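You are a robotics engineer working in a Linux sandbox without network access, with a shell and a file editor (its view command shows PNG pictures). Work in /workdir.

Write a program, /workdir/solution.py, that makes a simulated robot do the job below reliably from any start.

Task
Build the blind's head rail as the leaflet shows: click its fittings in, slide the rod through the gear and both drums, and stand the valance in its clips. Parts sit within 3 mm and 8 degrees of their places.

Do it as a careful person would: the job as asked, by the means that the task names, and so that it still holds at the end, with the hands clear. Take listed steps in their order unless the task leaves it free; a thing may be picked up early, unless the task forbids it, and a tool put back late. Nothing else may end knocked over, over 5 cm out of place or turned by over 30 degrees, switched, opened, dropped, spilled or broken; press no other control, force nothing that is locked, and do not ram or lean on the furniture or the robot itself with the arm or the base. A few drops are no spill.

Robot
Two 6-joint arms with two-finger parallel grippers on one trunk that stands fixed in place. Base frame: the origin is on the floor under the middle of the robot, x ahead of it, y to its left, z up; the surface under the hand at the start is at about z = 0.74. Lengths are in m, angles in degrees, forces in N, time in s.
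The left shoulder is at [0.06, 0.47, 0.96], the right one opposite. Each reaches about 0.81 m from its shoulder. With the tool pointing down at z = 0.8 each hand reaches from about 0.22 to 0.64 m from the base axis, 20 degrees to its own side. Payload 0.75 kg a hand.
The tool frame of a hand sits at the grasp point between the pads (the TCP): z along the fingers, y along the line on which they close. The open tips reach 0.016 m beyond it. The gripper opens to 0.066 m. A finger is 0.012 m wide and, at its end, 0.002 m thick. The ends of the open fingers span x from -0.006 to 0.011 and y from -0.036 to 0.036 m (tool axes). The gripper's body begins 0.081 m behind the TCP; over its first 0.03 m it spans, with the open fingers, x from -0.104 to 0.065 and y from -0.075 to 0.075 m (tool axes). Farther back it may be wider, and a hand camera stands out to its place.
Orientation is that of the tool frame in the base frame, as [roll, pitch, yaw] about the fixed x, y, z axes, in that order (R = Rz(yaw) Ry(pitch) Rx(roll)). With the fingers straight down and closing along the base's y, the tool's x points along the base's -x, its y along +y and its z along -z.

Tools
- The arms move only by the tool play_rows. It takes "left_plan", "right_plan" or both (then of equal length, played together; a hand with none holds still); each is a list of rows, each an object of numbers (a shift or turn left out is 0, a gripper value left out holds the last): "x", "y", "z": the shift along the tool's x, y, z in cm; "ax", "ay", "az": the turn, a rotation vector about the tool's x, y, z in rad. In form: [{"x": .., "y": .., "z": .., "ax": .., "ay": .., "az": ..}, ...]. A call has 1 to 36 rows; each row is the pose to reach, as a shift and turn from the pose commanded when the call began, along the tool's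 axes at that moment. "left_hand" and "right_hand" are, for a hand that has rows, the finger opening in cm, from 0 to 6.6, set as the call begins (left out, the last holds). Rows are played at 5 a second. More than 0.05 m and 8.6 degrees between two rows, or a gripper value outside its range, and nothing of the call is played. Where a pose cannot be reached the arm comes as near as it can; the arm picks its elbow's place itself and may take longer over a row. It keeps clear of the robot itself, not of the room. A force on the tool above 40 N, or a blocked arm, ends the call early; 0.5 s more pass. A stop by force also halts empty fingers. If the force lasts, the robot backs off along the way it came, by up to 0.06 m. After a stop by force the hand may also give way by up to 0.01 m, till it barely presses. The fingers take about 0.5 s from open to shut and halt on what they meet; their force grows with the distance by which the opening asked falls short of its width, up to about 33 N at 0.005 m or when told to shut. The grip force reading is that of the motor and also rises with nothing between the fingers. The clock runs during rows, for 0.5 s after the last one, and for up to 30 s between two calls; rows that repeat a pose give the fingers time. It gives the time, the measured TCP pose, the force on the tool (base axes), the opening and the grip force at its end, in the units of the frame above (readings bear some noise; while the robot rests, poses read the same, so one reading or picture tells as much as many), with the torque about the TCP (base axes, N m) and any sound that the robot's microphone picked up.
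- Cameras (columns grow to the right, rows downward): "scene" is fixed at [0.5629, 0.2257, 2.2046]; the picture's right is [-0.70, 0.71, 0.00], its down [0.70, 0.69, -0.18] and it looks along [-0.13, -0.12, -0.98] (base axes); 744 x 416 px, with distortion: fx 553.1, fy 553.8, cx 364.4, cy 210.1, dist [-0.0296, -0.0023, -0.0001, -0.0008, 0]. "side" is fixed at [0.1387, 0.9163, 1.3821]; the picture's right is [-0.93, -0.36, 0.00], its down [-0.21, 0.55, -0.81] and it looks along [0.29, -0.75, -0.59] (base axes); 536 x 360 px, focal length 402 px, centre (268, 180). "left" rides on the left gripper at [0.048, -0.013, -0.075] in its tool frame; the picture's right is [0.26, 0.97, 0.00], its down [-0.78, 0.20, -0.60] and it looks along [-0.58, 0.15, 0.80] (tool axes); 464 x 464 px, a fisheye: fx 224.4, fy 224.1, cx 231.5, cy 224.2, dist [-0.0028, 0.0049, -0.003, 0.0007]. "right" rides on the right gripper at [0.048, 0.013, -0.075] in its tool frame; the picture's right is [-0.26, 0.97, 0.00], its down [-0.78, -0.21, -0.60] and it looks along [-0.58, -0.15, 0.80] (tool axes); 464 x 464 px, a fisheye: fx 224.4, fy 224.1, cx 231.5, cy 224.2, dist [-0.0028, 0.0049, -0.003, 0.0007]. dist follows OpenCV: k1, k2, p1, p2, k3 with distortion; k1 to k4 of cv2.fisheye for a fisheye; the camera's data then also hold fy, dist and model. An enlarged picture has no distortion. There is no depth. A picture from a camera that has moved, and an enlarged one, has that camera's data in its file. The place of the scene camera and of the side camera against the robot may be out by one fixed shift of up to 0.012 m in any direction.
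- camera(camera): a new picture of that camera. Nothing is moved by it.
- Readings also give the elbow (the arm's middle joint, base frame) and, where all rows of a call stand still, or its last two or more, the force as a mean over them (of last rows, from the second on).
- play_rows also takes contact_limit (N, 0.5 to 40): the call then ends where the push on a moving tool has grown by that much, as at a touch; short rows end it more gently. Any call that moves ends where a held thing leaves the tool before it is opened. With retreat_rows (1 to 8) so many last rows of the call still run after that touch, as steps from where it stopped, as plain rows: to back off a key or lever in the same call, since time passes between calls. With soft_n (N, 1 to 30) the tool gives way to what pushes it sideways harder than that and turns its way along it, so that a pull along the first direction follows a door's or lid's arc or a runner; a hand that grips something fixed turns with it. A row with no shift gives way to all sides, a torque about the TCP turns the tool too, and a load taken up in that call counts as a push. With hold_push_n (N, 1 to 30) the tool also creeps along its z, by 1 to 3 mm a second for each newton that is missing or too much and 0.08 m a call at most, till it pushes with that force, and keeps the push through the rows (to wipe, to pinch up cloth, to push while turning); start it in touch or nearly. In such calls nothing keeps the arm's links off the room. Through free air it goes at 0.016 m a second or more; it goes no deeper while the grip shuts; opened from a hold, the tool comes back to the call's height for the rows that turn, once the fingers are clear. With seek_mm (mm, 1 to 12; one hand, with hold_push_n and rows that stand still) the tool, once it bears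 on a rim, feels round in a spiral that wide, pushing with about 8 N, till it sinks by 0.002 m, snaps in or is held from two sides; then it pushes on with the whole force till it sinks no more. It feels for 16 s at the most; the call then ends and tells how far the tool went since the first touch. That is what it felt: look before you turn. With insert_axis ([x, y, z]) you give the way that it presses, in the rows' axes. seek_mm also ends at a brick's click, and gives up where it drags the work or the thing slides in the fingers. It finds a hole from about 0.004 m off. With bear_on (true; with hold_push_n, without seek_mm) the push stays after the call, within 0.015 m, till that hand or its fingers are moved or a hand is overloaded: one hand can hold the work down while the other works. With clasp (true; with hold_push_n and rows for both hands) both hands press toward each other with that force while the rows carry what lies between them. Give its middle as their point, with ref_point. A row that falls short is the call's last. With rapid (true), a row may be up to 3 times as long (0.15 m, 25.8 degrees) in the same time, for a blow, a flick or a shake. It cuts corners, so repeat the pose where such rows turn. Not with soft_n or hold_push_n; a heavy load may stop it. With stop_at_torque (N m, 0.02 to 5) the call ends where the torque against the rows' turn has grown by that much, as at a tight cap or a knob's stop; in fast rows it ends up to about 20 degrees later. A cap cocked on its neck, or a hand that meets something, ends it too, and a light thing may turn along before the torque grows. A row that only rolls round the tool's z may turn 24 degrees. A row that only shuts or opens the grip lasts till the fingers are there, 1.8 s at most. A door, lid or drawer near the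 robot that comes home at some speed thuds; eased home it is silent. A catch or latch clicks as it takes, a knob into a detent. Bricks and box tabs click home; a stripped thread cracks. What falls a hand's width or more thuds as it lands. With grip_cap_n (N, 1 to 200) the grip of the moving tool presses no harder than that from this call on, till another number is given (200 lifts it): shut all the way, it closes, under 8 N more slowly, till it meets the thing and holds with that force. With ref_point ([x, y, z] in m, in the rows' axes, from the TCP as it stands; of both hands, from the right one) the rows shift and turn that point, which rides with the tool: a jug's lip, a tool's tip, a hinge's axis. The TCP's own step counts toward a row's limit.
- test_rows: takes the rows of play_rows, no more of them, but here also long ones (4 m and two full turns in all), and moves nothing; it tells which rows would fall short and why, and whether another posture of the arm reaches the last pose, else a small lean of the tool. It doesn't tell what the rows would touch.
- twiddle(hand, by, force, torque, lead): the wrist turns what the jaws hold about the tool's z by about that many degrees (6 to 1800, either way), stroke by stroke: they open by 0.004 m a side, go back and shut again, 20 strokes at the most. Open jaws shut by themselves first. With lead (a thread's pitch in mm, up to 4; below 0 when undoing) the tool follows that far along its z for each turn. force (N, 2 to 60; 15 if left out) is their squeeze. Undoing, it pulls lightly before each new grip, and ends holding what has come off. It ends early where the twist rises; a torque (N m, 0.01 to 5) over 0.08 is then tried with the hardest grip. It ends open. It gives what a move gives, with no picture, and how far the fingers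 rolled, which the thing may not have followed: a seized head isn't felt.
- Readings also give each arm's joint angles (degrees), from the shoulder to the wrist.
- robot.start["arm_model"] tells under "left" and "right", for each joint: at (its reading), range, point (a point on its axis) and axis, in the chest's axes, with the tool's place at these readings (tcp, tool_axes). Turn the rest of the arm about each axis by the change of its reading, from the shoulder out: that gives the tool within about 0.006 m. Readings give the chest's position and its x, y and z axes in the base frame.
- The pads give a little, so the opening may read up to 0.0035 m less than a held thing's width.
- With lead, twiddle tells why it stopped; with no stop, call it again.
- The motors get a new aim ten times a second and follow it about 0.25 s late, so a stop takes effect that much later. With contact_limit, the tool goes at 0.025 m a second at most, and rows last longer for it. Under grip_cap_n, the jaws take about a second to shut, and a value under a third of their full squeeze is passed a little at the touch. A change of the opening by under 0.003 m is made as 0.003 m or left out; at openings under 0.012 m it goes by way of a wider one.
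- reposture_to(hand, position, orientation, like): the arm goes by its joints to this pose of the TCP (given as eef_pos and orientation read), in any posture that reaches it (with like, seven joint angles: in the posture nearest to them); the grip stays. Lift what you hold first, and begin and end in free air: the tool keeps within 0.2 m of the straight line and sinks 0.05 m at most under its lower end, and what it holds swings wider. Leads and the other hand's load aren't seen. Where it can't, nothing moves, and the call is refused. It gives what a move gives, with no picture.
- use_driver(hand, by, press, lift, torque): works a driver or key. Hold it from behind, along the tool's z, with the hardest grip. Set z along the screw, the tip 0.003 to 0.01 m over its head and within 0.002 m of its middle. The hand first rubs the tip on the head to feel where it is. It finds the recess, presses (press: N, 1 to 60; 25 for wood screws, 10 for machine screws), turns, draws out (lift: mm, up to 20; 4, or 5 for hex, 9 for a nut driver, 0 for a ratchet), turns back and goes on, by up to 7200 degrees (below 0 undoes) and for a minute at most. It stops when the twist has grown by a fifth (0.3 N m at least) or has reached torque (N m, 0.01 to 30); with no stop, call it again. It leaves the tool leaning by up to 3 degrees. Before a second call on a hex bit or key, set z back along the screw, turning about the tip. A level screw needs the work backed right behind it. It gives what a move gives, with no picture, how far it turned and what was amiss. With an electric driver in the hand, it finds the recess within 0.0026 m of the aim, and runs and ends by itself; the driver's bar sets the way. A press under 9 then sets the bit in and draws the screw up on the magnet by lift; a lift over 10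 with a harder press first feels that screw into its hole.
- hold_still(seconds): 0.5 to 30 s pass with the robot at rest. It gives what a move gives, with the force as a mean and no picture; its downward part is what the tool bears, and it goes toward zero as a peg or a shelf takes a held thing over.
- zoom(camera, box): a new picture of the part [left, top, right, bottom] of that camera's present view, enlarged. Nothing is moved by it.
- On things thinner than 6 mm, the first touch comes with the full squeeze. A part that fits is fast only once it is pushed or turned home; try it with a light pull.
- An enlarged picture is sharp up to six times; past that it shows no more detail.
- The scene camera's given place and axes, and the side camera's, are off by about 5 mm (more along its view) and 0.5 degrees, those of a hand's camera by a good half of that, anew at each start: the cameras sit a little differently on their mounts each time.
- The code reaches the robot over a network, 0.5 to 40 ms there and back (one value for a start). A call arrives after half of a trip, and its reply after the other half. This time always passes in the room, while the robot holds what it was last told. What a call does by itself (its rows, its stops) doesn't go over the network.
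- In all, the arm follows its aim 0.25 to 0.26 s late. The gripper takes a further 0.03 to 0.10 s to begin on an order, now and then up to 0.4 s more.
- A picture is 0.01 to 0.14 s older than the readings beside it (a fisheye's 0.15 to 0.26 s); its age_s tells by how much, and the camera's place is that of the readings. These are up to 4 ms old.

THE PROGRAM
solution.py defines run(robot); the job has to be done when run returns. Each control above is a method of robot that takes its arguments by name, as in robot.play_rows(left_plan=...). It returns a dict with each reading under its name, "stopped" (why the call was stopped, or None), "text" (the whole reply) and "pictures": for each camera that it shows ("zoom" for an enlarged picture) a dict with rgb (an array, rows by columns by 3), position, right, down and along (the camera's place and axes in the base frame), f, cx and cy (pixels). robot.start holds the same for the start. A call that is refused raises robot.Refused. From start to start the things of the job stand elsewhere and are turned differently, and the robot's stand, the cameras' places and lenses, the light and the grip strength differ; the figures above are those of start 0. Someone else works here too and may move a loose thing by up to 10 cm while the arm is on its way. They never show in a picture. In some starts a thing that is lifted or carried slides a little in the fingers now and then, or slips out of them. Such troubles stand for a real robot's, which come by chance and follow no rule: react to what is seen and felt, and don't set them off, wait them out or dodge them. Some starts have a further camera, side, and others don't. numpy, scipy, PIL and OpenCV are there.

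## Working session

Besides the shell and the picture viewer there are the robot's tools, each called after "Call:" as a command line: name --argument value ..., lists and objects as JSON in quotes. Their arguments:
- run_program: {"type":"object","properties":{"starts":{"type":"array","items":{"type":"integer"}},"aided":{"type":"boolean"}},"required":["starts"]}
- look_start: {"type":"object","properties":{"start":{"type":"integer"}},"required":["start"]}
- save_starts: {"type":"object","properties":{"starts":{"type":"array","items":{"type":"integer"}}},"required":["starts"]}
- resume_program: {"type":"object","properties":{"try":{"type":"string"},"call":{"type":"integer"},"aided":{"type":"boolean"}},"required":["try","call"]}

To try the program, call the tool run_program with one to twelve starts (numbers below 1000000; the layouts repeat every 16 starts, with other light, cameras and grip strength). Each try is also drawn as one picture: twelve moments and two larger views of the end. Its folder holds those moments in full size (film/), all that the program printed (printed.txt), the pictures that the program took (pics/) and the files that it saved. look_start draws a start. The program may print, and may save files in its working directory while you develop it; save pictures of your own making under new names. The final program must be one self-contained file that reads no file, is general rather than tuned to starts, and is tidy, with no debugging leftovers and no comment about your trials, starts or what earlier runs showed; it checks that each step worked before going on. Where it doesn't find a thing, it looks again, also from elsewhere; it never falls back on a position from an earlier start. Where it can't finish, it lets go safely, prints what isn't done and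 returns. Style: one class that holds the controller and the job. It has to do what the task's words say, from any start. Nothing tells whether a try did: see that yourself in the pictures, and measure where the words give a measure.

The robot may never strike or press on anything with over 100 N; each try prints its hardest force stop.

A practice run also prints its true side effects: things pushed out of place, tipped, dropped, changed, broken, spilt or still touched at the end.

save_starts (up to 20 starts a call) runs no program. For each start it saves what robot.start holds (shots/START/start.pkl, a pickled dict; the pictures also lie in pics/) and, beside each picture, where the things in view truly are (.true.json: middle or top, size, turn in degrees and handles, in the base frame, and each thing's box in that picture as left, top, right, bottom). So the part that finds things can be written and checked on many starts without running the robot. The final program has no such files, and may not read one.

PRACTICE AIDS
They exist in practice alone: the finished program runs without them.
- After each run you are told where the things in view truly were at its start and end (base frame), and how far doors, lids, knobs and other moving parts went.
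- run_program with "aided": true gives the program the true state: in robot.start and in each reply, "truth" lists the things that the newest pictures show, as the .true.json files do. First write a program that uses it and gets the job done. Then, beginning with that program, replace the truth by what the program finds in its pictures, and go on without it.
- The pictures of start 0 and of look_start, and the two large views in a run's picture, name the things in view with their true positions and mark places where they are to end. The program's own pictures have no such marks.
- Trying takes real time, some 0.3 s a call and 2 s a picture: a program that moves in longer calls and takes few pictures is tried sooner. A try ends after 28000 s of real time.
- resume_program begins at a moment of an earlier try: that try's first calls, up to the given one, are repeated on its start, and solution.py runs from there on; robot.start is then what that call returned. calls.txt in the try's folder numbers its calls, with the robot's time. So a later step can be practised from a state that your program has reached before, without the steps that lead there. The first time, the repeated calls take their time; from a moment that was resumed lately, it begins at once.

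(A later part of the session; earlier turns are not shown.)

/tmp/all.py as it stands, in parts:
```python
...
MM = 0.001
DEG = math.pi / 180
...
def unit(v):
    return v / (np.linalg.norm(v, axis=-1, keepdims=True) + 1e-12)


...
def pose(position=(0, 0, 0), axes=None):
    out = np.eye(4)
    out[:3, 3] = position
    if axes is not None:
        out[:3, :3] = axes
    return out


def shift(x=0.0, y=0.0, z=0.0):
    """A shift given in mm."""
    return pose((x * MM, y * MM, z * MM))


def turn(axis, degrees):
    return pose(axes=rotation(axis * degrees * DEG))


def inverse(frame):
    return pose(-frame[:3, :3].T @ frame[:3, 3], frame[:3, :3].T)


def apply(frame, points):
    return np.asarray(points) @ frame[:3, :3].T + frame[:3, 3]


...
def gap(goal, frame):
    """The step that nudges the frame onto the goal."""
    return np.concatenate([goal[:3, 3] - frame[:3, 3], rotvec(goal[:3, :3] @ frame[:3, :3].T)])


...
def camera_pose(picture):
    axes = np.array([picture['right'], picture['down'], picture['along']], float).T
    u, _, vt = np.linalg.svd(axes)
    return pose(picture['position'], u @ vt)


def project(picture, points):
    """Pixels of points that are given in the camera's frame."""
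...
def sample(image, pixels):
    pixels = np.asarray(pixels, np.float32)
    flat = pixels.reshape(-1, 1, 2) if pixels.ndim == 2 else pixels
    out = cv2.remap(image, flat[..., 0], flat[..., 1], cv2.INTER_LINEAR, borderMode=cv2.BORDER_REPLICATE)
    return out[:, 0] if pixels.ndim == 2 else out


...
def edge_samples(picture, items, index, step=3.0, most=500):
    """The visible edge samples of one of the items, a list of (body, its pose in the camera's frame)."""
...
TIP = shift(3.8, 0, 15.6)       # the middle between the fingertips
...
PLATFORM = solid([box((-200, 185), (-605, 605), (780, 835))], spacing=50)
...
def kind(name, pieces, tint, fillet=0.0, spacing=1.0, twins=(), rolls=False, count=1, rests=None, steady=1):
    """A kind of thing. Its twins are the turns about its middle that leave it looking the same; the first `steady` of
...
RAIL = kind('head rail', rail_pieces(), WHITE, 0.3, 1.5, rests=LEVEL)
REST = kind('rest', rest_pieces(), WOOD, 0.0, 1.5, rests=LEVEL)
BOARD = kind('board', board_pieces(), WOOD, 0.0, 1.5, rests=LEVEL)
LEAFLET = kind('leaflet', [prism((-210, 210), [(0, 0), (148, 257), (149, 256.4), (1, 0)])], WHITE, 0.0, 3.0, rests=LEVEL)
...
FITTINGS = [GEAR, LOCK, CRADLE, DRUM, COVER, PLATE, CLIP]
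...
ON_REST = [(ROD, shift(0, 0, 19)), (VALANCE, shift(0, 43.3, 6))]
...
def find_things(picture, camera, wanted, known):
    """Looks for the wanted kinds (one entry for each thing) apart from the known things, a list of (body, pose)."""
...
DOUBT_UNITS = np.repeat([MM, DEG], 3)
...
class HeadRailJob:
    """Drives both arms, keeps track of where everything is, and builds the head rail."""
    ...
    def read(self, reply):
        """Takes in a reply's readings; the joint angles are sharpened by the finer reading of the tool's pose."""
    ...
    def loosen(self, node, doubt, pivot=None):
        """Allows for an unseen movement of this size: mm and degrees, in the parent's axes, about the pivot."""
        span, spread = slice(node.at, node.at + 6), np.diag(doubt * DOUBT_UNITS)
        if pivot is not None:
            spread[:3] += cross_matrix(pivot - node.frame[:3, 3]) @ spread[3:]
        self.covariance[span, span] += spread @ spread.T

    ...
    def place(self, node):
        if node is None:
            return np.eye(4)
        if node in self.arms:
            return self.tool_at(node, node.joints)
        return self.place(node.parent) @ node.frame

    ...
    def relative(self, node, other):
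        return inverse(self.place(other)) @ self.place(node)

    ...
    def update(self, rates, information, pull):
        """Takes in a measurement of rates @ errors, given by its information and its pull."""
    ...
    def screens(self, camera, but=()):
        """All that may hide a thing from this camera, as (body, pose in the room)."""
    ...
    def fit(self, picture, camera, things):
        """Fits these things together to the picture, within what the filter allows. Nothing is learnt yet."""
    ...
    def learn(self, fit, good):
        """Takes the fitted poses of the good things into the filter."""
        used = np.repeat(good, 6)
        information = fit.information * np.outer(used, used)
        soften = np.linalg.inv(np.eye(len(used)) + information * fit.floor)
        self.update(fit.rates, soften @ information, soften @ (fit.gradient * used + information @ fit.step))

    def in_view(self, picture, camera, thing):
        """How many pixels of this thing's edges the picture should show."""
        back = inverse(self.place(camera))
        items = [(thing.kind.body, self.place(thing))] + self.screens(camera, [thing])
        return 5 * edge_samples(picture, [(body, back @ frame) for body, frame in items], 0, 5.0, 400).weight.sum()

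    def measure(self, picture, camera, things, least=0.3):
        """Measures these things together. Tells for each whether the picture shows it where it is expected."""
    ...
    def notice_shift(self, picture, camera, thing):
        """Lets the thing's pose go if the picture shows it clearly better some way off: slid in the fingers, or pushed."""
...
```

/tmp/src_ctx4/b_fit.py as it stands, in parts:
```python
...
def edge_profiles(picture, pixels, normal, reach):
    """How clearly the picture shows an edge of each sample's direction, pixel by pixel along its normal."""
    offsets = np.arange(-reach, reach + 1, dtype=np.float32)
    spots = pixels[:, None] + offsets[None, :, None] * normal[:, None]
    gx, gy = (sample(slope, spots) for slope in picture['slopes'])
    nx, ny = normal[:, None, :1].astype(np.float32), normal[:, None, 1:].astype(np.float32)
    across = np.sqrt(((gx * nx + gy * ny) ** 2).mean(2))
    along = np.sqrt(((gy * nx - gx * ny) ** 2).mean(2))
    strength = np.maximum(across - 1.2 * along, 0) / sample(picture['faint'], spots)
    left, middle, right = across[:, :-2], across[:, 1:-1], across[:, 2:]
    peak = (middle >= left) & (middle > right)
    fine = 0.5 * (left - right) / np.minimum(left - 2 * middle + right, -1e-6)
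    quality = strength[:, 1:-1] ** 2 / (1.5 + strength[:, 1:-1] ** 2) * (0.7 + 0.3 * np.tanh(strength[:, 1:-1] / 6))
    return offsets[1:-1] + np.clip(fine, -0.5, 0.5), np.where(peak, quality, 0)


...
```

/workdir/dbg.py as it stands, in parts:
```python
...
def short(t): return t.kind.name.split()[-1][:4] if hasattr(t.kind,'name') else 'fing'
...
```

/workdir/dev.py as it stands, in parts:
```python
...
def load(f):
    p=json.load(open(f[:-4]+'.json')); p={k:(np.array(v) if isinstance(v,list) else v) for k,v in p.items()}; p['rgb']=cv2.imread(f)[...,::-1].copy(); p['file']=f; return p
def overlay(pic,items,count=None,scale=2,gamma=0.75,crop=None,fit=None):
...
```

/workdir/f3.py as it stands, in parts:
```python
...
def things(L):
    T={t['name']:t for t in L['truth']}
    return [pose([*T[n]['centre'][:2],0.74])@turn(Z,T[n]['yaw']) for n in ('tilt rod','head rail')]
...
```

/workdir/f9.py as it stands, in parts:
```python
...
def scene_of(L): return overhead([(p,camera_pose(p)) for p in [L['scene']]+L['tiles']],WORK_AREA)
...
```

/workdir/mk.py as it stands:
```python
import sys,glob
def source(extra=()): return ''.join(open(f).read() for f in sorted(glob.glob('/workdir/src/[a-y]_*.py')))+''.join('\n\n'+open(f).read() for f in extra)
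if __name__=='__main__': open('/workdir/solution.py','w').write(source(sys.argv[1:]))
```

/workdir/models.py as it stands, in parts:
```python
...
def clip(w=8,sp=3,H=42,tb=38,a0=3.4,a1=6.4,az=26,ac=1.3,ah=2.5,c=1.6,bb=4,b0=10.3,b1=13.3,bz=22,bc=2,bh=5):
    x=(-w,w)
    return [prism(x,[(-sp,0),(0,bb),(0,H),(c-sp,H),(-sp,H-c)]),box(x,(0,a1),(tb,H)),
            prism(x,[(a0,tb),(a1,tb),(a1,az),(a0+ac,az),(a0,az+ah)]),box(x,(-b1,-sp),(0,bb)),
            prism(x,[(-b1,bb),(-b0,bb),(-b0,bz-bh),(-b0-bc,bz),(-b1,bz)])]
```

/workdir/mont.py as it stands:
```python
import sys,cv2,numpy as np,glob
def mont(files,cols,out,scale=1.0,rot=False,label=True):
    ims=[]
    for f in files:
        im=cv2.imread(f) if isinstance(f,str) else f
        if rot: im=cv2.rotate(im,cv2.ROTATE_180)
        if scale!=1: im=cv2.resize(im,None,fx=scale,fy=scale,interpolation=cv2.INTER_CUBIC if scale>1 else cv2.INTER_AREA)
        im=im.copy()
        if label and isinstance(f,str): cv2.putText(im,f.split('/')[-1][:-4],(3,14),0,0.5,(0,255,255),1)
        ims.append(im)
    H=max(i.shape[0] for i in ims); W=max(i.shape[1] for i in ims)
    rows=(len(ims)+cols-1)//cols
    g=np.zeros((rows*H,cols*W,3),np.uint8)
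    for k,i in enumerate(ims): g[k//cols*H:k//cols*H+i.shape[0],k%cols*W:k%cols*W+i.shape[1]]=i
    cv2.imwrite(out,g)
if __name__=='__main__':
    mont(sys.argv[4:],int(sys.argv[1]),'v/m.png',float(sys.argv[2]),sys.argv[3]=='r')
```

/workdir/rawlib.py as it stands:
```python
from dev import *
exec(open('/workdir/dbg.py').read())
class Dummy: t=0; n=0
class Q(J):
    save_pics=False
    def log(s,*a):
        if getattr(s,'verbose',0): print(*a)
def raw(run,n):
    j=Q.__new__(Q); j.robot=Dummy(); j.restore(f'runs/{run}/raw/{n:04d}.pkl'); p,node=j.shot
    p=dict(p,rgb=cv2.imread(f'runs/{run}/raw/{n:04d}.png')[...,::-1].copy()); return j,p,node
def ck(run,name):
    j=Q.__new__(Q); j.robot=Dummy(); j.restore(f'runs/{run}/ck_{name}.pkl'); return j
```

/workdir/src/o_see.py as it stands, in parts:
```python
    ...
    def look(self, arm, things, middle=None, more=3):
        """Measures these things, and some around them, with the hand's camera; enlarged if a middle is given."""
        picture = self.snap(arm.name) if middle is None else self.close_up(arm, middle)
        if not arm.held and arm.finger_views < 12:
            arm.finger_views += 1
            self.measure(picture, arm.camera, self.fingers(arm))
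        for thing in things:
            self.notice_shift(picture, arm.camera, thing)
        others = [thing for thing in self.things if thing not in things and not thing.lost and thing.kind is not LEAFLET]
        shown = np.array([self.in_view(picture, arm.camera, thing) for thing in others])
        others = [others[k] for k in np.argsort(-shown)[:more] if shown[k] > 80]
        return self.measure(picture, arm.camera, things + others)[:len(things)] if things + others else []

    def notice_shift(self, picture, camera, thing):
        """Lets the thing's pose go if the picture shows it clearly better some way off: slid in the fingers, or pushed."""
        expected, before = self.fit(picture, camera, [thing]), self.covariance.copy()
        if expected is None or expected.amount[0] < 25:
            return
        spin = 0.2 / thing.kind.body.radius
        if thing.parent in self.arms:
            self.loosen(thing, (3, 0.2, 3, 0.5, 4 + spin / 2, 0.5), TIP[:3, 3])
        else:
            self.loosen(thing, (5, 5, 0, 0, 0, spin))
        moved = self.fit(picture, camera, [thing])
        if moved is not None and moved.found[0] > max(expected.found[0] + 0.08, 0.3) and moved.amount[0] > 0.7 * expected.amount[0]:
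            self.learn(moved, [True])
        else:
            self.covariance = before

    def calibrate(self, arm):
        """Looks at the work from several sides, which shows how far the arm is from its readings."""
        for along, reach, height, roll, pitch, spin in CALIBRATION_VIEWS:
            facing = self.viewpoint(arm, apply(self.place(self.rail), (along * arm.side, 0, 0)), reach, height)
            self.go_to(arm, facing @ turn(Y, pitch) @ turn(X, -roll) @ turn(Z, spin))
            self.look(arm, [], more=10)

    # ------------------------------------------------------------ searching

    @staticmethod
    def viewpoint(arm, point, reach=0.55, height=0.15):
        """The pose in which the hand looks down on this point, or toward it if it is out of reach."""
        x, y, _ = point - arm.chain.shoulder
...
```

View /workdir/v/m.png

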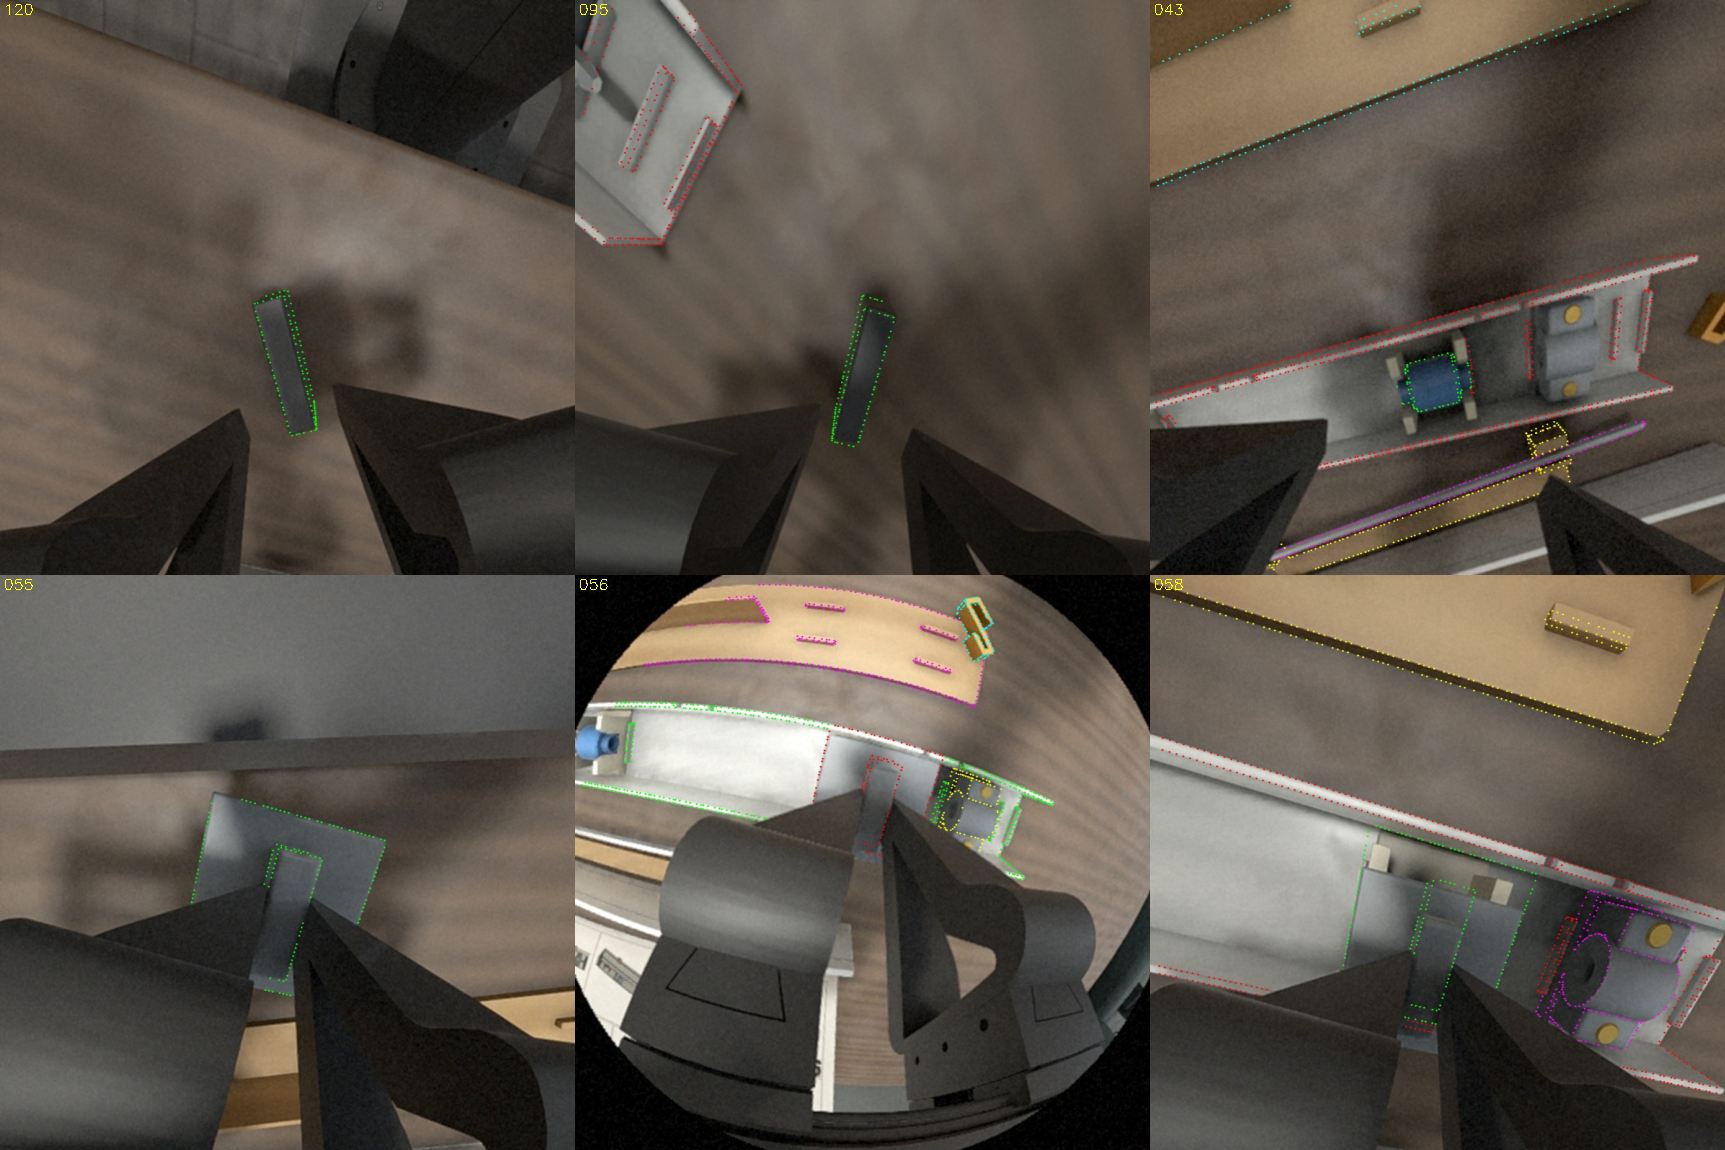

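```bash
cd /workdir && cat > k1.py <<'E'
# cases: (run, call, thing index) for the first-named thing of every look
from rawlib import *
import re
cases=[]
for d in sorted(glob.glob('runs/023_start*')):
    run=d[5:]
    for l in open(d+'/log.txt'):
        m=re.match(r'\s*[\d.]+ c(\d+)\s+look(\d+) ([a-z]+)(\d+)',l)
        if not m or not os.path.exists(f'{d}/raw/{int(m[1]):04d}.pkl'): continue
        j,p,cam=raw(run,int(m[1])); names=[n for n in re.findall(r' ([a-z]+)\d+\[',l[l.index('look')+4:])]
        for name in names:
            c=[(np.linalg.norm(unit(j.relative(t,cam)[:3,3])-Z)-(t.parent in j.arms),k) for k,t in enumerate(j.things) if short(t)==name and not t.lost]
            if c and name not in('rail','boar','rest','vala','rod'):
                k=min(c)[1]; t=j.things[k]; cases.append((run,int(m[1]),int(m[2]),k,name,'held' if t.parent in j.arms else 'rail' if t.parent is j.rail else 'table',p.get('model')=='fisheye'))
pickle.dump(cases,open('cases.pkl','wb'))
import collections; print(len(cases),collections.Counter((c[5],c[6]) for c in cases))
E
python3 k1.py; cat > k2.py <<'E'
from rawlib import *
import dev
if len(sys.argv)>1: exec(open(sys.argv[1]).read(),dev.__dict__)
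for a in sys.argv[2:]: exec(a,dev.__dict__)
cases=[c for c in pickle.load(open('cases.pkl','rb')) if not c[6] and c[5]!='held']
rng=np.random.default_rng(0); res=[]
for run,n,look,k,name,where,fish in cases:
    j,p,cam=raw(run,n); t=j.things[k]; f=j.fit(p,cam,[t])
    if f is None or f.amount[0]<15: continue
    if where=='table':
        a=rng.uniform(0,6.28); t.frame=pose(rng.uniform(0.045,0.06)*np.array([np.cos(a),np.sin(a),0]))@t.frame
    else: t.frame=shift(rng.choice([-1,1])*rng.uniform(45,60)*1.0 if abs(t.frame[0,3])<0.12 else -np.sign(t.frame[0,3])*130,0,0)@t.frame
    g=j.fit(p,cam,[t]); res.append((name,where,f.found[0],g.found[0] if g is not None and g.amount[0]>15 else np.nan,run,look))
for where in('table','rail'):
    P=np.array([r[2] for r in res if r[1]==where]); N=np.array([r[3] for r in res if r[1]==where]); N=N[np.isfinite(N)]
    print(where,len(P),'pos',np.percentile(P,[0,2,5,10,25,50]),'neg',np.percentile(N,[50,75,90,95,100]))
print(' '.join(f'{r[0]}{r[4][-2:]}/{r[5]}:{r[2]:.2f}' for r in sorted(res,key=lambda r:r[2])[:12]))
E
time python3 k2.py
```

```text
465 Counter({('held', False): 209, ('table', False): 127, ('held', True): 54, ('rail', False): 54, ('table', True): 19, ('rail', True): 2})
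table 125 pos [0.2 0.3 0.4 0.4 0.5 0.6] neg [0.  0.  0.1 0.1 0.6]
rail 53 pos [0.2 0.3 0.3 0.4 0.4 0.5] neg [0.  0.1 0.2 0.2 0.4]
drum44/42:0.21 lock40/21:0.22 plat45/95:0.27 plat40/120:0.28 drum44/43:0.29 lock37/26:0.33 drum41/42:0.34 gear44/19:0.35 drum44/38:0.36 drum45/46:0.36 drum39/43:0.37 drum45/50:0.38
real	0m11.144s
user	0m11.051s
sys	0m0.088s
```

```bash
cd /workdir && echo "np.set_printoptions(precision=2,suppress=True,linewidth=200)" >> rawlib.py && cat > alt1.py <<'E'
A,B,C,RUN,K=0.25,1.0,0.008,(-4,-2,0,2,4),1.2
def edge_profiles(picture, pixels, normal, reach):
    offsets = np.arange(-reach, reach + 1, dtype=np.float32)
    spots = pixels[:, None] + offsets[None, :, None] * normal[:, None]
    tangent = normal[:, None, ::-1] * (1, -1)
    gx, gy = (np.mean([sample(slope, spots + run * tangent) for run in RUN], axis=0) for slope in picture['slopes'])
    nx, ny = normal[:, None, :1].astype(np.float32), normal[:, None, 1:].astype(np.float32)
    across = np.sqrt(((gx * nx + gy * ny) ** 2).mean(2))
    along = np.sqrt(((gy * nx - gx * ny) ** 2).mean(2))
    strength = np.maximum(across - K * along, 0) / sample(picture['faint'], spots)
    left, middle, right = across[:, :-2], across[:, 1:-1], across[:, 2:]
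    peak = (middle >= left) & (middle > right)
    fine = 0.5 * (left - right) / np.minimum(left - 2 * middle + right, -1e-6)
    quality = strength[:, 1:-1] ** 2 / (1.5 + strength[:, 1:-1] ** 2) * (0.7 + 0.3 * np.tanh(strength[:, 1:-1] / 6))
    return offsets[1:-1] + np.clip(fine, -0.5, 0.5), np.where(peak, quality, 0)
def prepare(picture):
    if 'slopes' not in picture:
        raw = np.asarray(picture['rgb'], np.float32)
        smooth = cv2.GaussianBlur(raw, (0, 0), 0.8)
        slopes = [cv2.Sobel(smooth, cv2.CV_32F, 1 - k, k, scale=0.125) for k in (0, 1)]
        size = np.sqrt((slopes[0] ** 2 + slopes[1] ** 2).mean(2))
        noise = float(np.percentile(size[::3, ::3], 35))
        picture.update(smooth=smooth, slopes=slopes, noise=noise, faint=A + B * noise + C * cv2.blur(smooth.mean(2), (5, 5)))
    return picture
E
sed -i 's/^import dev$/import dev/' k2.py; (python3 k2.py; python3 k2.py alt1.py;  python3 k2.py alt1.py "A,B,C=0.1,0.7,0.006") > /tmp/a.txt & (python3 k2.py alt1.py "A,B,C=0.1,1.0,0.008" "RUN=(-2.5,0,2.5)"; python3 k2.py alt1.py "A,B,C=0.05,0.5,0.008") > /tmp/b.txt; wait; cat /tmp/a.txt /tmp/b.txt; python3 -c "
from rawlib import *
for r,n in(('023_start44',194),('023_start45',397),('023_start40',519),('023_start37',256)):
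    j,p,c=raw(r,n); prepare(p); print(p['rgb'].mean(),np.percentile(p['faint'],[5,50,95]),np.percentile(np.sqrt((p['slopes'][0]**2+p['slopes'][1]**2).mean(2)),35))"
```

```text
table 125 pos [0.22 0.3  0.38 0.42 0.48 0.57] neg [0.02 0.05 0.09 0.11 0.58]
rail 53 pos [0.21 0.29 0.35 0.37 0.44 0.49] neg [0.04 0.1  0.21 0.24 0.44]
drum44/42:0.21 lock40/21:0.22 plat45/95:0.27 plat40/120:0.28 drum44/43:0.29 lock37/26:0.33 drum41/42:0.34 gear44/19:0.35 drum44/38:0.36 drum45/46:0.36 drum39/43:0.37 drum45/50:0.38
table 125 pos [0.27 0.46 0.48 0.51 0.58 0.66] neg [0.03 0.08 0.12 0.16 0.61]
rail 53 pos [0.37 0.39 0.46 0.48 0.54 0.61] neg [0.07 0.13 0.24 0.3  0.44]
lock40/21:0.27 drum44/42:0.37 drum44/43:0.39 plat45/95:0.44 lock37/26:0.46 drum45/46:0.46 plat40/120:0.46 drum41/42:0.46 drum39/43:0.47 lock39/20:0.48 drum45/50:0.48 drum40/57:0.48
table 125 pos [0.32 0.53 0.54 0.56 0.65 0.71] neg [0.06 0.1  0.15 0.2  0.63]
rail 53 pos [0.44 0.46 0.53 0.54 0.61 0.65] neg [0.09 0.15 0.25 0.33 0.48]
lock40/21:0.32 drum44/43:0.44 drum44/42:0.46 cove41/20:0.52 drum45/46:0.53 lock37/26:0.53 drum41/42:0.53 drum40/57:0.53 drum40/57:0.53 lock44/25:0.53 drum39/43:0.53 lock39/20:0.54
table 125 pos [0.3  0.48 0.51 0.54 0.61 0.69] neg [0.04 0.08 0.13 0.17 0.62]
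rail 53 pos [0.37 0.42 0.49 0.5  0.57 0.63] neg [0.08 0.13 0.23 0.3  0.46]
lock40/21:0.30 drum44/42:0.37 drum44/43:0.42 plat45/95:0.48 lock37/26:0.48 lock44/25:0.49 plat40/120:0.49 drum41/42:0.49 drum45/46:0.49 drum39/43:0.50 gear44/19:0.50 lock39/20:0.50
table 125 pos [0.33 0.52 0.56 0.58 0.66 0.72] neg [0.06 0.11 0.16 0.24 0.63]
rail 53 pos [0.47 0.52 0.54 0.56 0.62 0.66] neg [0.1  0.15 0.25 0.33 0.49]
lock40/21:0.33 drum44/43:0.47 drum44/42:0.52 drum40/57:0.52 drum40/57:0.52 cove41/20:0.52 lock44/25:0.54 drum39/43:0.55 drum45/46:0.55 lock40/24:0.55 gear47/14:0.55 drum41/42:0.55
66.63630381738011 [2.65 3.21 4.28] 1.0357757
55.067423454221164 [1.57 2.14 2.65] 0.5255463
49.35748922413793 [1.94 2.46 2.82] 0.7023578
69.07428996977804 [2.15 2.81 3.85] 0.8104855
```

```bash
cd /workdir && cp -r src bak/src_ctx5 && python3 - <<'E'
import re
f='src/b_fit.py'; s=open(f).read()
s=s.replace("""    gx, gy = (sample(slope, spots) for slope in picture['slopes'])
    nx, ny""","""    gx, gy = (np.mean([sample(slope, spots + run * normal[:, None, ::-1] * (1, -1)) for run in range(-4, 5, 2)], axis=0)
              for slope in picture['slopes'])
    nx, ny""")
s=s.replace("""    strength = np.maximum(across - 1.2 * along, 0) / sample(picture['faint'], spots)
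""","""    strength = (np.maximum(across - 1.2 * along, 0) / sample(picture['faint'], spots))[:, 1:-1]
""")
s=s.replace("""    quality = strength[:, 1:-1] ** 2 / (1.5 + strength[:, 1:-1] ** 2) * (0.7 + 0.3 * np.tanh(strength[:, 1:-1] / 6))""","""    quality = strength ** 2 / (0.25 + strength ** 2) * (0.7 + 0.3 * np.tanh(strength / 4))""")
open(f,'w').write(s)
E
python3 k2.py; grep -n -A3 -B3 "look21 " runs/023_start40/log.txt | cut -c1-160; cat > k3.py <<'E'
# held things: how often does notice_shift fire, and by how much
from rawlib import *
import dev
for a in sys.argv[1:]: exec(open(a).read() if a.endswith('.py') else a,dev.__dict__)
cases=[c for c in pickle.load(open('cases.pkl','rb')) if c[5]=='held']
out=[]
for run,n,look,k,name,where,fish in cases:
    j,p,cam=raw(run,n); t=j.things[k]; b=t.frame.copy(); e=j.fit(p,cam,[t])
    if e is None: continue
    HeadRailJob.notice_shift(j,p,cam,t)
    if not np.array_equal(b,t.frame):
        g=j.fit(p,cam,[t]); d=gap(t.frame@pose(t.kind.body.centre),b@pose(t.kind.body.centre))/DOUBT_UNITS
        print(run[-2:],look,name,'fish' if fish else '',f'{e.found[0]:.2f}>{g.found[0]:.2f}',d[[0,2,4]].round(1))
    out.append(e.found[0])
print(len(out),np.percentile(out,[0,2,5,10,25,50]))
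E
python3 k3.py
```

```text
table 125 pos [0.3  0.48 0.5  0.53 0.6  0.68] neg [0.05 0.09 0.13 0.18 0.62]
rail 53 pos [0.4  0.41 0.48 0.5  0.56 0.61] neg [0.08 0.14 0.26 0.31 0.46]
lock40/21:0.30 drum44/43:0.40 drum44/42:0.41 lock39/20:0.46 drum41/42:0.48 drum45/46:0.48 lock37/26:0.48 plat45/95:0.48 drum39/43:0.49 drum40/57:0.49 drum40/57:0.49 lock44/25:0.50
44- 190.6 c82 INSPECT lock [350. 150. 740.]
45- 193.9 c84   look20 rail40[-1.4 -0.8 -0.7] boar60[-1.  -0.4 -0.6] vala45
46- 193.9 c86   NOTE lock [350.  150.  755.9] -> [189.2 100.2 756. ] up [-1. -0. -0.] f0.51 c0.58 m1.9
47: 193.9 c87   look21 lock22[-0.1 -0.1 -0.2] boar63[ 0.3  0.1 -0.1] clip84
48- 193.9 c87   -> False
49- 193.9 c87 SURVEY
50- 205.6 c100   NOTE lock [188.7 100.2 756. ] -> [ 487.9 -299.3  755.8] up [0. 0. 1.] f0.56 c0.57 m5.3
37 57 cove  0.37>0.56 [5.7 0.9 4.3]
39 24 lock  0.37>0.57 [0.7 2.9 1.7]
40 116 plat  0.72>0.85 [ 2.2 -3.5  7.3]
41 54 cove  0.38>0.59 [ 0.1  3.9 -6.9]
41 58 cove fish 0.41>0.58 [-0.3  4.5 -0.7]
41 92 plat  0.68>0.81 [-0.4  2.3  0.1]
44 21 lock  0.33>0.50 [3.2 8.3 2.8]
44 24 lock  0.36>0.52 [ 1.4 -0.7 -1.7]
45 18 gear  0.44>0.48 [-1.   0.1 -3.2]
47 21 gear  0.47>0.57 [-0.7 -0.8 -3.2]
263 [0.33 0.37 0.41 0.44 0.5  0.57]
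```

```bash
cd /workdir && cat >> k3.py <<'E'
E
python3 - <<'E'
s=open('/workdir/k3.py').read()
s=s.replace("out=[]","out=[]; ims=[]").replace("    out.append(e.found[0])","""        C=j.place(cam); sc=[(bb,inverse(C)@f) for bb,f in j.screens(cam,[t])]
        im=overlay(p,[(t.kind.body,j.relative(t,cam))]+sc,1,scale=1.5,gamma=0.6); E=edge_samples(p,[(t.kind.body,e.frames[0])]+sc,0,4,1500)
        for u,v in (project(p,apply(e.frames[0],E.points))+0.5)*1.5-0.5: cv2.circle(im,(int(u*16),int(v*16)),10,(0,0,255),-1,cv2.LINE_AA,4)
        c=project(p,apply(j.relative(t,cam),t.kind.body.centre))*1.5; im=cv2.getRectSubPix(im,(400,400),(float(round(c[0])),float(round(c[1])))); cv2.putText(im,f'{run[-2:]}/{look}',(3,14),0,0.5,(0,255,255),1); ims.append(im)
    out.append(e.found[0])""")+"\nmont(ims,5,'v/m.png')\n"
open('/workdir/k3.py','w').write(s)
E
python3 k3.py >/dev/null
```

```text
(no output)
```

View /workdir/v/m.png

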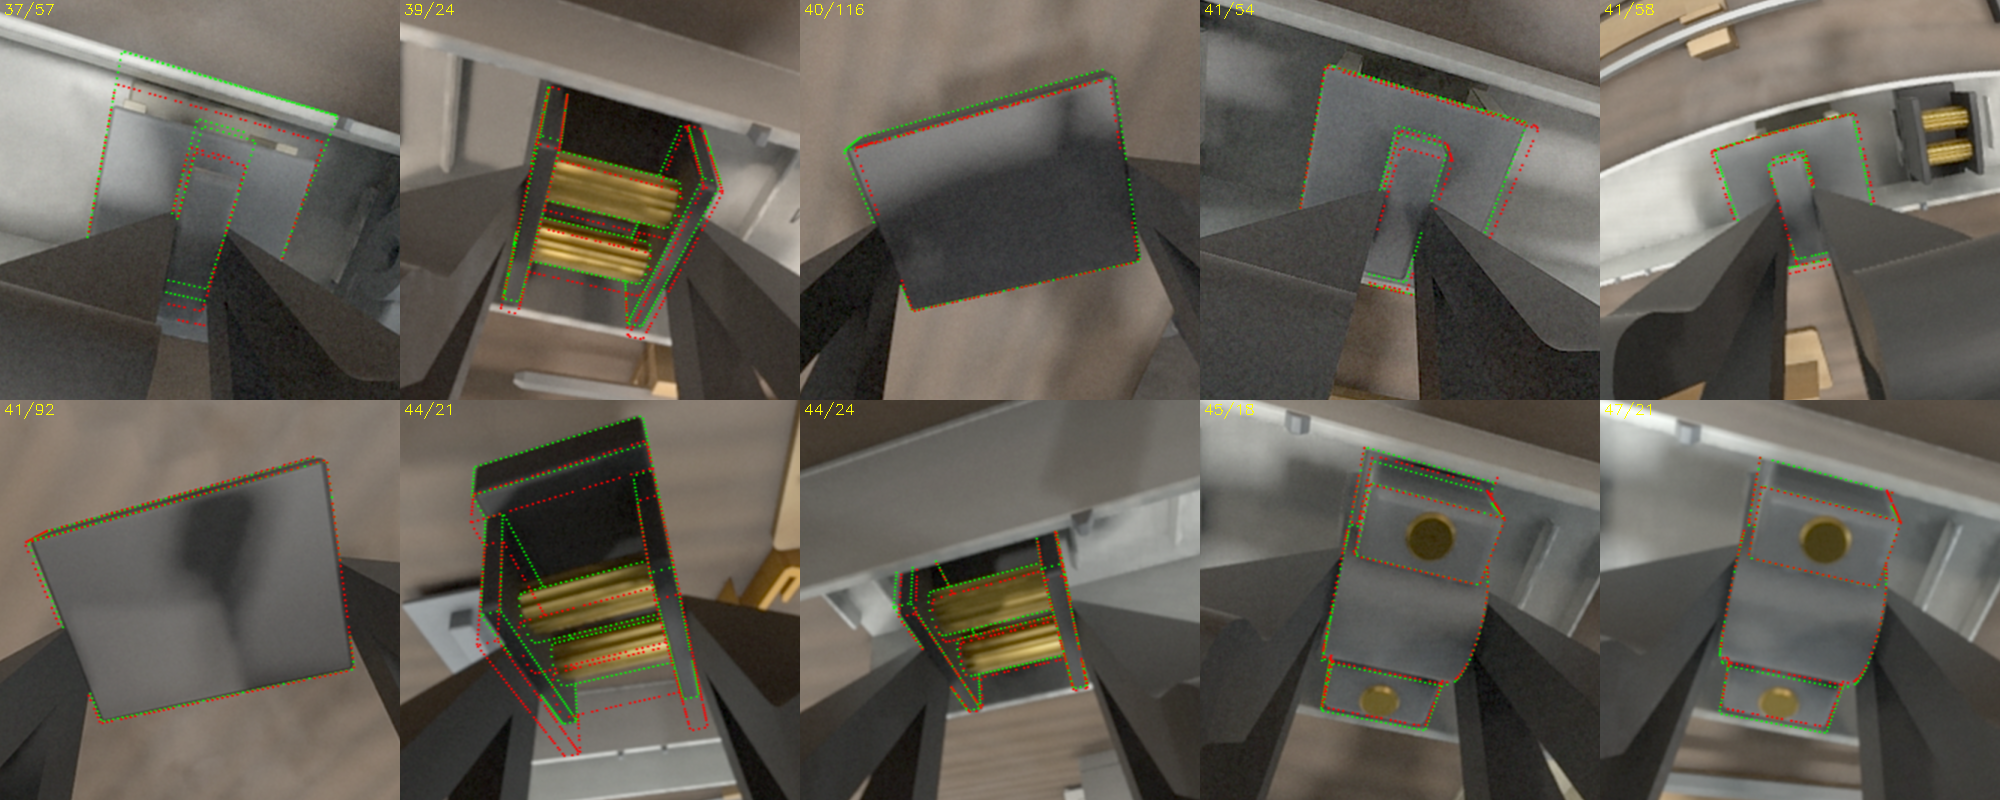

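```bash
cd /workdir && python3 - <<'E'
f='src/o_see.py'; s=open(f).read()
old=s[s.index("        for thing in things:\n            self.notice_shift"):s.index("    def calibrate(")]
new='''        others = [thing for thing in self.things if thing not in things and not thing.lost and thing.kind is not LEAFLET]
        shown = np.array([self.in_view(picture, arm.camera, thing) for thing in others])
        together = things + [others[k] for k in np.argsort(-shown)[:more] if shown[k] > 80]
        for thing in things:
            behind = [other for other in together if other is not thing and other.kind.long and thing.parent in self.arms]
            self.notice_shift(self.without(picture, arm.camera, behind), arm.camera, thing)
        return self.measure(picture, arm.camera, together)[:len(things)] if together else []

    def without(self, picture, camera, things):
        """The picture with the edges of these things dulled, so that they aren't taken for another's."""
        fit, faint = self.fit(picture, camera, things) if things else None, prepare(picture)['faint'].copy()
        for frame, edges in zip(fit.frames, fit.samples) if fit else ():
            strokes = project(picture, apply(frame, edges.points[:, None] + edges.along[:, None] * [[-2 * MM], [2 * MM]]))
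            cv2.polylines(faint, list(np.rint(strokes).astype(np.int32)), False, 300, 3)
        return dict(picture, faint=faint)

    def notice_shift(self, picture, camera, thing):
        """Lets the thing's pose go if the picture shows it clearly better some way off: slid in the fingers, or pushed."""
        expected, before = self.fit(picture, camera, [thing]), self.covariance.copy()
        if expected is None or expected.amount[0] < 25:
            return
        spin = 0.2 / thing.kind.body.radius
        if thing.parent in self.arms:
            self.loosen(thing, (3, 0.2, 3, 0.5, 4 + spin / 2, 0.5), TIP[:3, 3])
        else:
            self.loosen(thing, (5, 5, 0, 0, 0, spin))
        moved = self.fit(picture, camera, [thing])
        if moved is not None and moved.found[0] > max(expected.found[0] + 0.08, 0.35) and moved.amount[0] > 0.7 * expected.amount[0]:
            self.learn(moved, [True])
        else:
            self.covariance = before

'''
open(f,'w').write(s.replace(old,new))
E
cat > k4.py <<'E'
# simulated slides of held things
from rawlib import *
import dev,copy
for a in sys.argv[2:]: exec(open(a).read() if a.endswith('.py') else a,dev.__dict__)
cases=[c for c in pickle.load(open('cases.pkl','rb')) if c[5]=='held' and not (c[0][-2:]=='37' and c[2]>56)][int(sys.argv[1])::2]
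rng=np.random.default_rng(1); res=[]
def do(j,p,cam,t):
    j.snap=lambda *a:dict(p); j.close_up=lambda *a:dict(p)
    return j.look(cam.parent,[t,j.rail] if np.linalg.norm(j.relative(t,j.rail)[1:3,3])<0.1 else [t])[0]
for run,n,look,k,name,where,fish in cases:
    j,p,cam=raw(run,n); t=j.things[k]; b=t.frame.copy()
    if cam.parent is not t.parent: continue
    do(j,p,cam,t); ref=t.frame.copy(); c=pose(t.kind.body.centre); d0=np.linalg.norm(gap(ref@c,b@c)[:3])/MM
    j,p,cam=raw(run,n); t=j.things[k]; v=unit(rng.normal(size=2))*rng.uniform(2,7)
    t.frame=TIP@shift(v[0],0,v[1])@turn(Y,rng.normal()*4)@inverse(TIP)@t.frame
    g=do(j,p,cam,t); d=gap(t.frame@c,ref@c); w=j.place(t.parent)[:3,:3]@d[:3]/MM
    res.append((name,fish,np.hypot(*w[:2]),abs(w[2]),abs(d[4])/DEG,d0,g))
    if d0>2.5: print('moved',run[-2:],look,name,round(d0,1))
for fish in(False,True):
  for name in sorted({r[0] for r in res}):
    R=np.array([r[2:] for r in res if r[0]==name and r[1]==fish])
    if len(R): print(fish,name,len(R),'side>1.5',(R[:,0]>1.5).sum(),'up>2',(R[:,1]>2).sum(),'ang>4',(R[:,2]>4).sum(),'not shown',(R[:,4]==0).sum(),end=' | ')
  print()
E
python3 k4.py 0 > /tmp/a.txt & python3 k4.py 1 > /tmp/b.txt; wait; cat /tmp/a.txt /tmp/b.txt
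```

```text
moved 41 54 cove 5.0
moved 41 58 cove 4.6
moved 44 21 lock 9.0
False cove 11 side>1.5 1 up>2 0 ang>4 3 not shown 0 | False crad 30 side>1.5 0 up>2 0 ang>4 0 not shown 0 | False drum 19 side>1.5 0 up>2 0 ang>4 0 not shown 0 | False gear 24 side>1.5 2 up>2 2 ang>4 2 not shown 1 | False lock 16 side>1.5 1 up>2 3 ang>4 2 not shown 0 | False plat 14 side>1.5 1 up>2 1 ang>4 3 not shown 0 | 
True cove 4 side>1.5 0 up>2 0 ang>4 0 not shown 0 | True crad 1 side>1.5 0 up>2 0 ang>4 0 not shown 0 | True drum 6 side>1.5 0 up>2 0 ang>4 0 not shown 0 | True gear 2 side>1.5 0 up>2 0 ang>4 0 not shown 0 | True lock 2 side>1.5 0 up>2 1 ang>4 1 not shown 0 | 
moved 39 24 lock 3.0
moved 40 107 plat 2.6
moved 40 116 plat 4.2
False cove 11 side>1.5 1 up>2 0 ang>4 2 not shown 0 | False crad 16 side>1.5 0 up>2 0 ang>4 0 not shown 0 | False drum 17 side>1.5 0 up>2 0 ang>4 0 not shown 0 | False gear 20 side>1.5 0 up>2 0 ang>4 1 not shown 0 | False lock 13 side>1.5 0 up>2 2 ang>4 2 not shown 0 | False plat 12 side>1.5 2 up>2 3 ang>4 6 not shown 0 | 
True cove 4 side>1.5 1 up>2 0 ang>4 0 not shown 0 | True crad 14 side>1.5 0 up>2 0 ang>4 0 not shown 0 | True drum 7 side>1.5 0 up>2 0 ang>4 0 not shown 0 | True gear 6 side>1.5 0 up>2 1 ang>4 3 not shown 1 | True lock 6 side>1.5 0 up>2 1 ang>4 0 not shown 0 | True plat 2 side>1.5 0 up>2 0 ang>4 0 not shown 0 | 
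```

```bash
cd /workdir && cat > k5.py <<'E'
from f13 import *
import f13,dev
for s in map(int,sys.argv[1:]):
    L=LOG(s); pic=scene_of(L); C=camera_pose(pic); known=[(PLATFORM,np.eye(4))]; t0=time.time()
    big=find_things(pic,C,[RAIL,BOARD,REST],known); out=[(f.kind,f.frame) for f in big]
    for f in big:
        if f.kind is REST: out+=[(k,f.frame@F) for k,F in ON_REST]
    lf=find_things(pic,C,[LEAFLET],known+[(k.body,F) for k,F in out]); out+=[(f.kind,f.frame) for f in lf]
    sm=find_things(pic,C,[k for k in FITTINGS for _ in range(k.count+1)],known+[(k.body,F) for k,F in out])
    good=[];bad=[];miss=[]
    for f in sm:
        d=min([np.linalg.norm(apply(f.frame,f.kind.body.centre)[:2]-t['centre'][:2]) for t in L['truth'] if t['name']==f.kind.name]+[1])
        (good if d<0.025 else bad).append(f)
    for t in L['truth']:
        if t['name'] in [k.name for k in FITTINGS] and not any(f.kind.name==t['name'] and np.linalg.norm(apply(f.frame,f.kind.body.centre)[:2]-t['centre'][:2])<0.025 for f in good): miss.append(t['name'])
    D=lambda f:f'{f.kind.name[-5:]} m{f.merit:.1f} f{f.found:.2f} c{f.colour:.2f}'
    print(s,round(time.time()-t0),len(big),len(lf),len(good),'weakest',D(good[-1]),'| false',[D(f) for f in bad],'miss',miss,flush=True)
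E
python3 k5.py 16 17 18 19 20 21 22 23 > /tmp/a.txt 2>&1 & python3 k5.py 24 25 26 27 28 29 30 31 > /tmp/b.txt 2>&1; wait; cat /tmp/a.txt /tmp/b.txt; python3 h2.py 16 17 18 19 20 21 22 23 > /tmp/a.txt 2>&1 & python3 h2.py 24 25 26 27 28 29 30 31 > /tmp/b.txt 2>&1; wait;  cat /tmp/a.txt /tmp/b.txt | cut -c1-130
```

```text
16 9 3 1 13 weakest  drum m2.3 f0.45 c0.78 | false [' lock m1.3 f0.32 c0.85'] miss []
17 9 3 1 14 weakest  drum m2.9 f0.51 c0.82 | false ['plate m2.5 f0.55 c0.73'] miss []
18 9 3 1 12 weakest  drum m2.9 f0.50 c0.80 | false [' lock m4.6 f0.67 c0.83', 'plate m1.2 f0.35 c0.88'] miss ['end plate']
19 9 3 1 13 weakest  drum m3.2 f0.55 c0.76 | false ['plate m2.2 f0.60 c0.68'] miss []
20 9 3 1 13 weakest  drum m2.7 f0.49 c0.78 | false [] miss []
21 9 3 1 13 weakest  drum m3.3 f0.53 c0.80 | false ['plate m1.4 f0.41 c0.73'] miss []
22 9 3 1 13 weakest  drum m2.3 f0.45 c0.75 | false [' lock m2.6 f0.45 c0.66'] miss []
23 9 3 1 12 weakest  drum m3.1 f0.53 c0.75 | false ['plate m2.1 f0.47 c0.52', 'cover m1.2 f0.32 c0.82'] miss ['ladder drum']
24 9 3 1 14 weakest radle m3.4 f0.55 c0.26 | false ['plate m1.8 f0.40 c0.79'] miss []
25 9 3 1 13 weakest  drum m3.5 f0.57 c0.76 | false ['plate m1.6 f0.42 c0.72'] miss []
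26 9 3 1 14 weakest  clip m2.6 f0.51 c0.29 | false ['plate m1.4 f0.41 c0.85'] miss []
27 9 3 1 13 weakest  drum m3.0 f0.52 c0.77 | false ['plate m2.3 f0.43 c0.73'] miss []
28 10 3 1 13 weakest  drum m2.4 f0.45 c0.80 | false ['plate m2.1 f0.47 c0.69', ' gear m1.8 f0.39 c0.35'] miss []
29 9 3 1 13 weakest  drum m2.4 f0.46 c0.81 | false ['plate m2.3 f0.47 c0.51', ' gear m1.4 f0.33 c0.39'] miss []
30 9 3 1 14 weakest  clip m1.2 f0.36 c0.29 | false [' lock m1.7 f0.45 c0.79'] miss []
31 8 3 1 12 weakest  drum m2.8 f0.59 c0.42 | false [] miss ['cord lock']
16 tilt gear prior found 0.47 e 0.3 ang 1 found 0.37 col 0.69 merit 2.0 lean False t 0.7
16 valance clip prior found 0.59 e 0.1 ang 1 found 0.53 col 0.15 merit 1.6 lean False t 0.3
16 ladder drum NONE 0.35
17 ladder drum prior found 0.39 e 0.5 ang 0 found 0.35 col 0.79 merit 1.4 lean False t 0.1
17 cord lock prior found 0.27 e 7.4 ang 102 found 0.41 col 0.51 merit 3.0 lean False t 1.1
17 end plate prior found 0.49 e 2.6 ang 0 found 0.48 col 0.83 merit 2.8 lean False t 0.6
19 cord lock prior found 0.51 e 2.1 ang 0 found 0.44 col 0.39 merit 3.5 lean False t 0.5
20 drum cradle NONE 0.67
20 valance clip prior found 0.58 e 3.9 ang 13 found 0.62 col 0.44 merit 5.1 lean True t 1.7
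21 valance clip NONE 0.6
0.9245283018867925 53
24 valance clip NONE 0.65
24 end plate prior found 0.53 e 3.0 ang 0 found 0.76 col 0.88 merit 5.7 lean False t 0.7
25 valance clip prior found 0.68 e 0.8 ang 6 found 0.64 col 0.54 merit 4.5 lean True t 2.7
25 valance clip NONE 0.7
25 end plate NONE 0.74
26 valance clip prior found 0.75 e 5.2 ang 4 found 0.64 col 0.22 merit 3.1 lean False t 0.3
26 ladder drum prior found 0.44 e 0.1 ang 1 found 0.39 col 0.73 merit 1.7 lean False t 0.1
26 end plate NONE 0.37
26 cord lock prior found 0.44 e 6.0 ang 90 found 0.43 col 0.50 merit 2.7 lean False t 1.0
27 valance clip NONE 0.6
27 valance clip NONE 0.64
28 end plate NONE 0.48
28 valance clip prior found 0.69 e 0.7 ang 1 found 0.56 col 0.12 merit 1.3 lean False t 0.3
28 cord lock prior found 0.24 e 3.3 ang 180 found 0.42 col 0.66 merit 3.0 lean False t 1.2
29 ladder drum prior found 0.46 e 1.5 ang 2 found 0.35 col 0.84 merit 1.4 lean False t 0.1
29 end plate prior found 0.43 e 0.5 ang 0 found 0.42 col 0.85 merit 1.9 lean False t 0.7
29 valance clip prior found 0.64 e 0.7 ang 1 found 0.63 col 0.12 merit 1.5 lean False t 0.3
29 cord lock NONE 0.5
29 end plate prior found 0.48 e 2.2 ang 0 found 0.55 col 0.74 merit 3.5 lean False t 0.8
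31 end plate prior found 0.43 e 4.5 ang 0 found 0.44 col 0.70 merit 2.3 lean False t 0.6
31 end plate NONE 0.5
31 ladder drum NONE 0.25
0.8703703703703703 54
```

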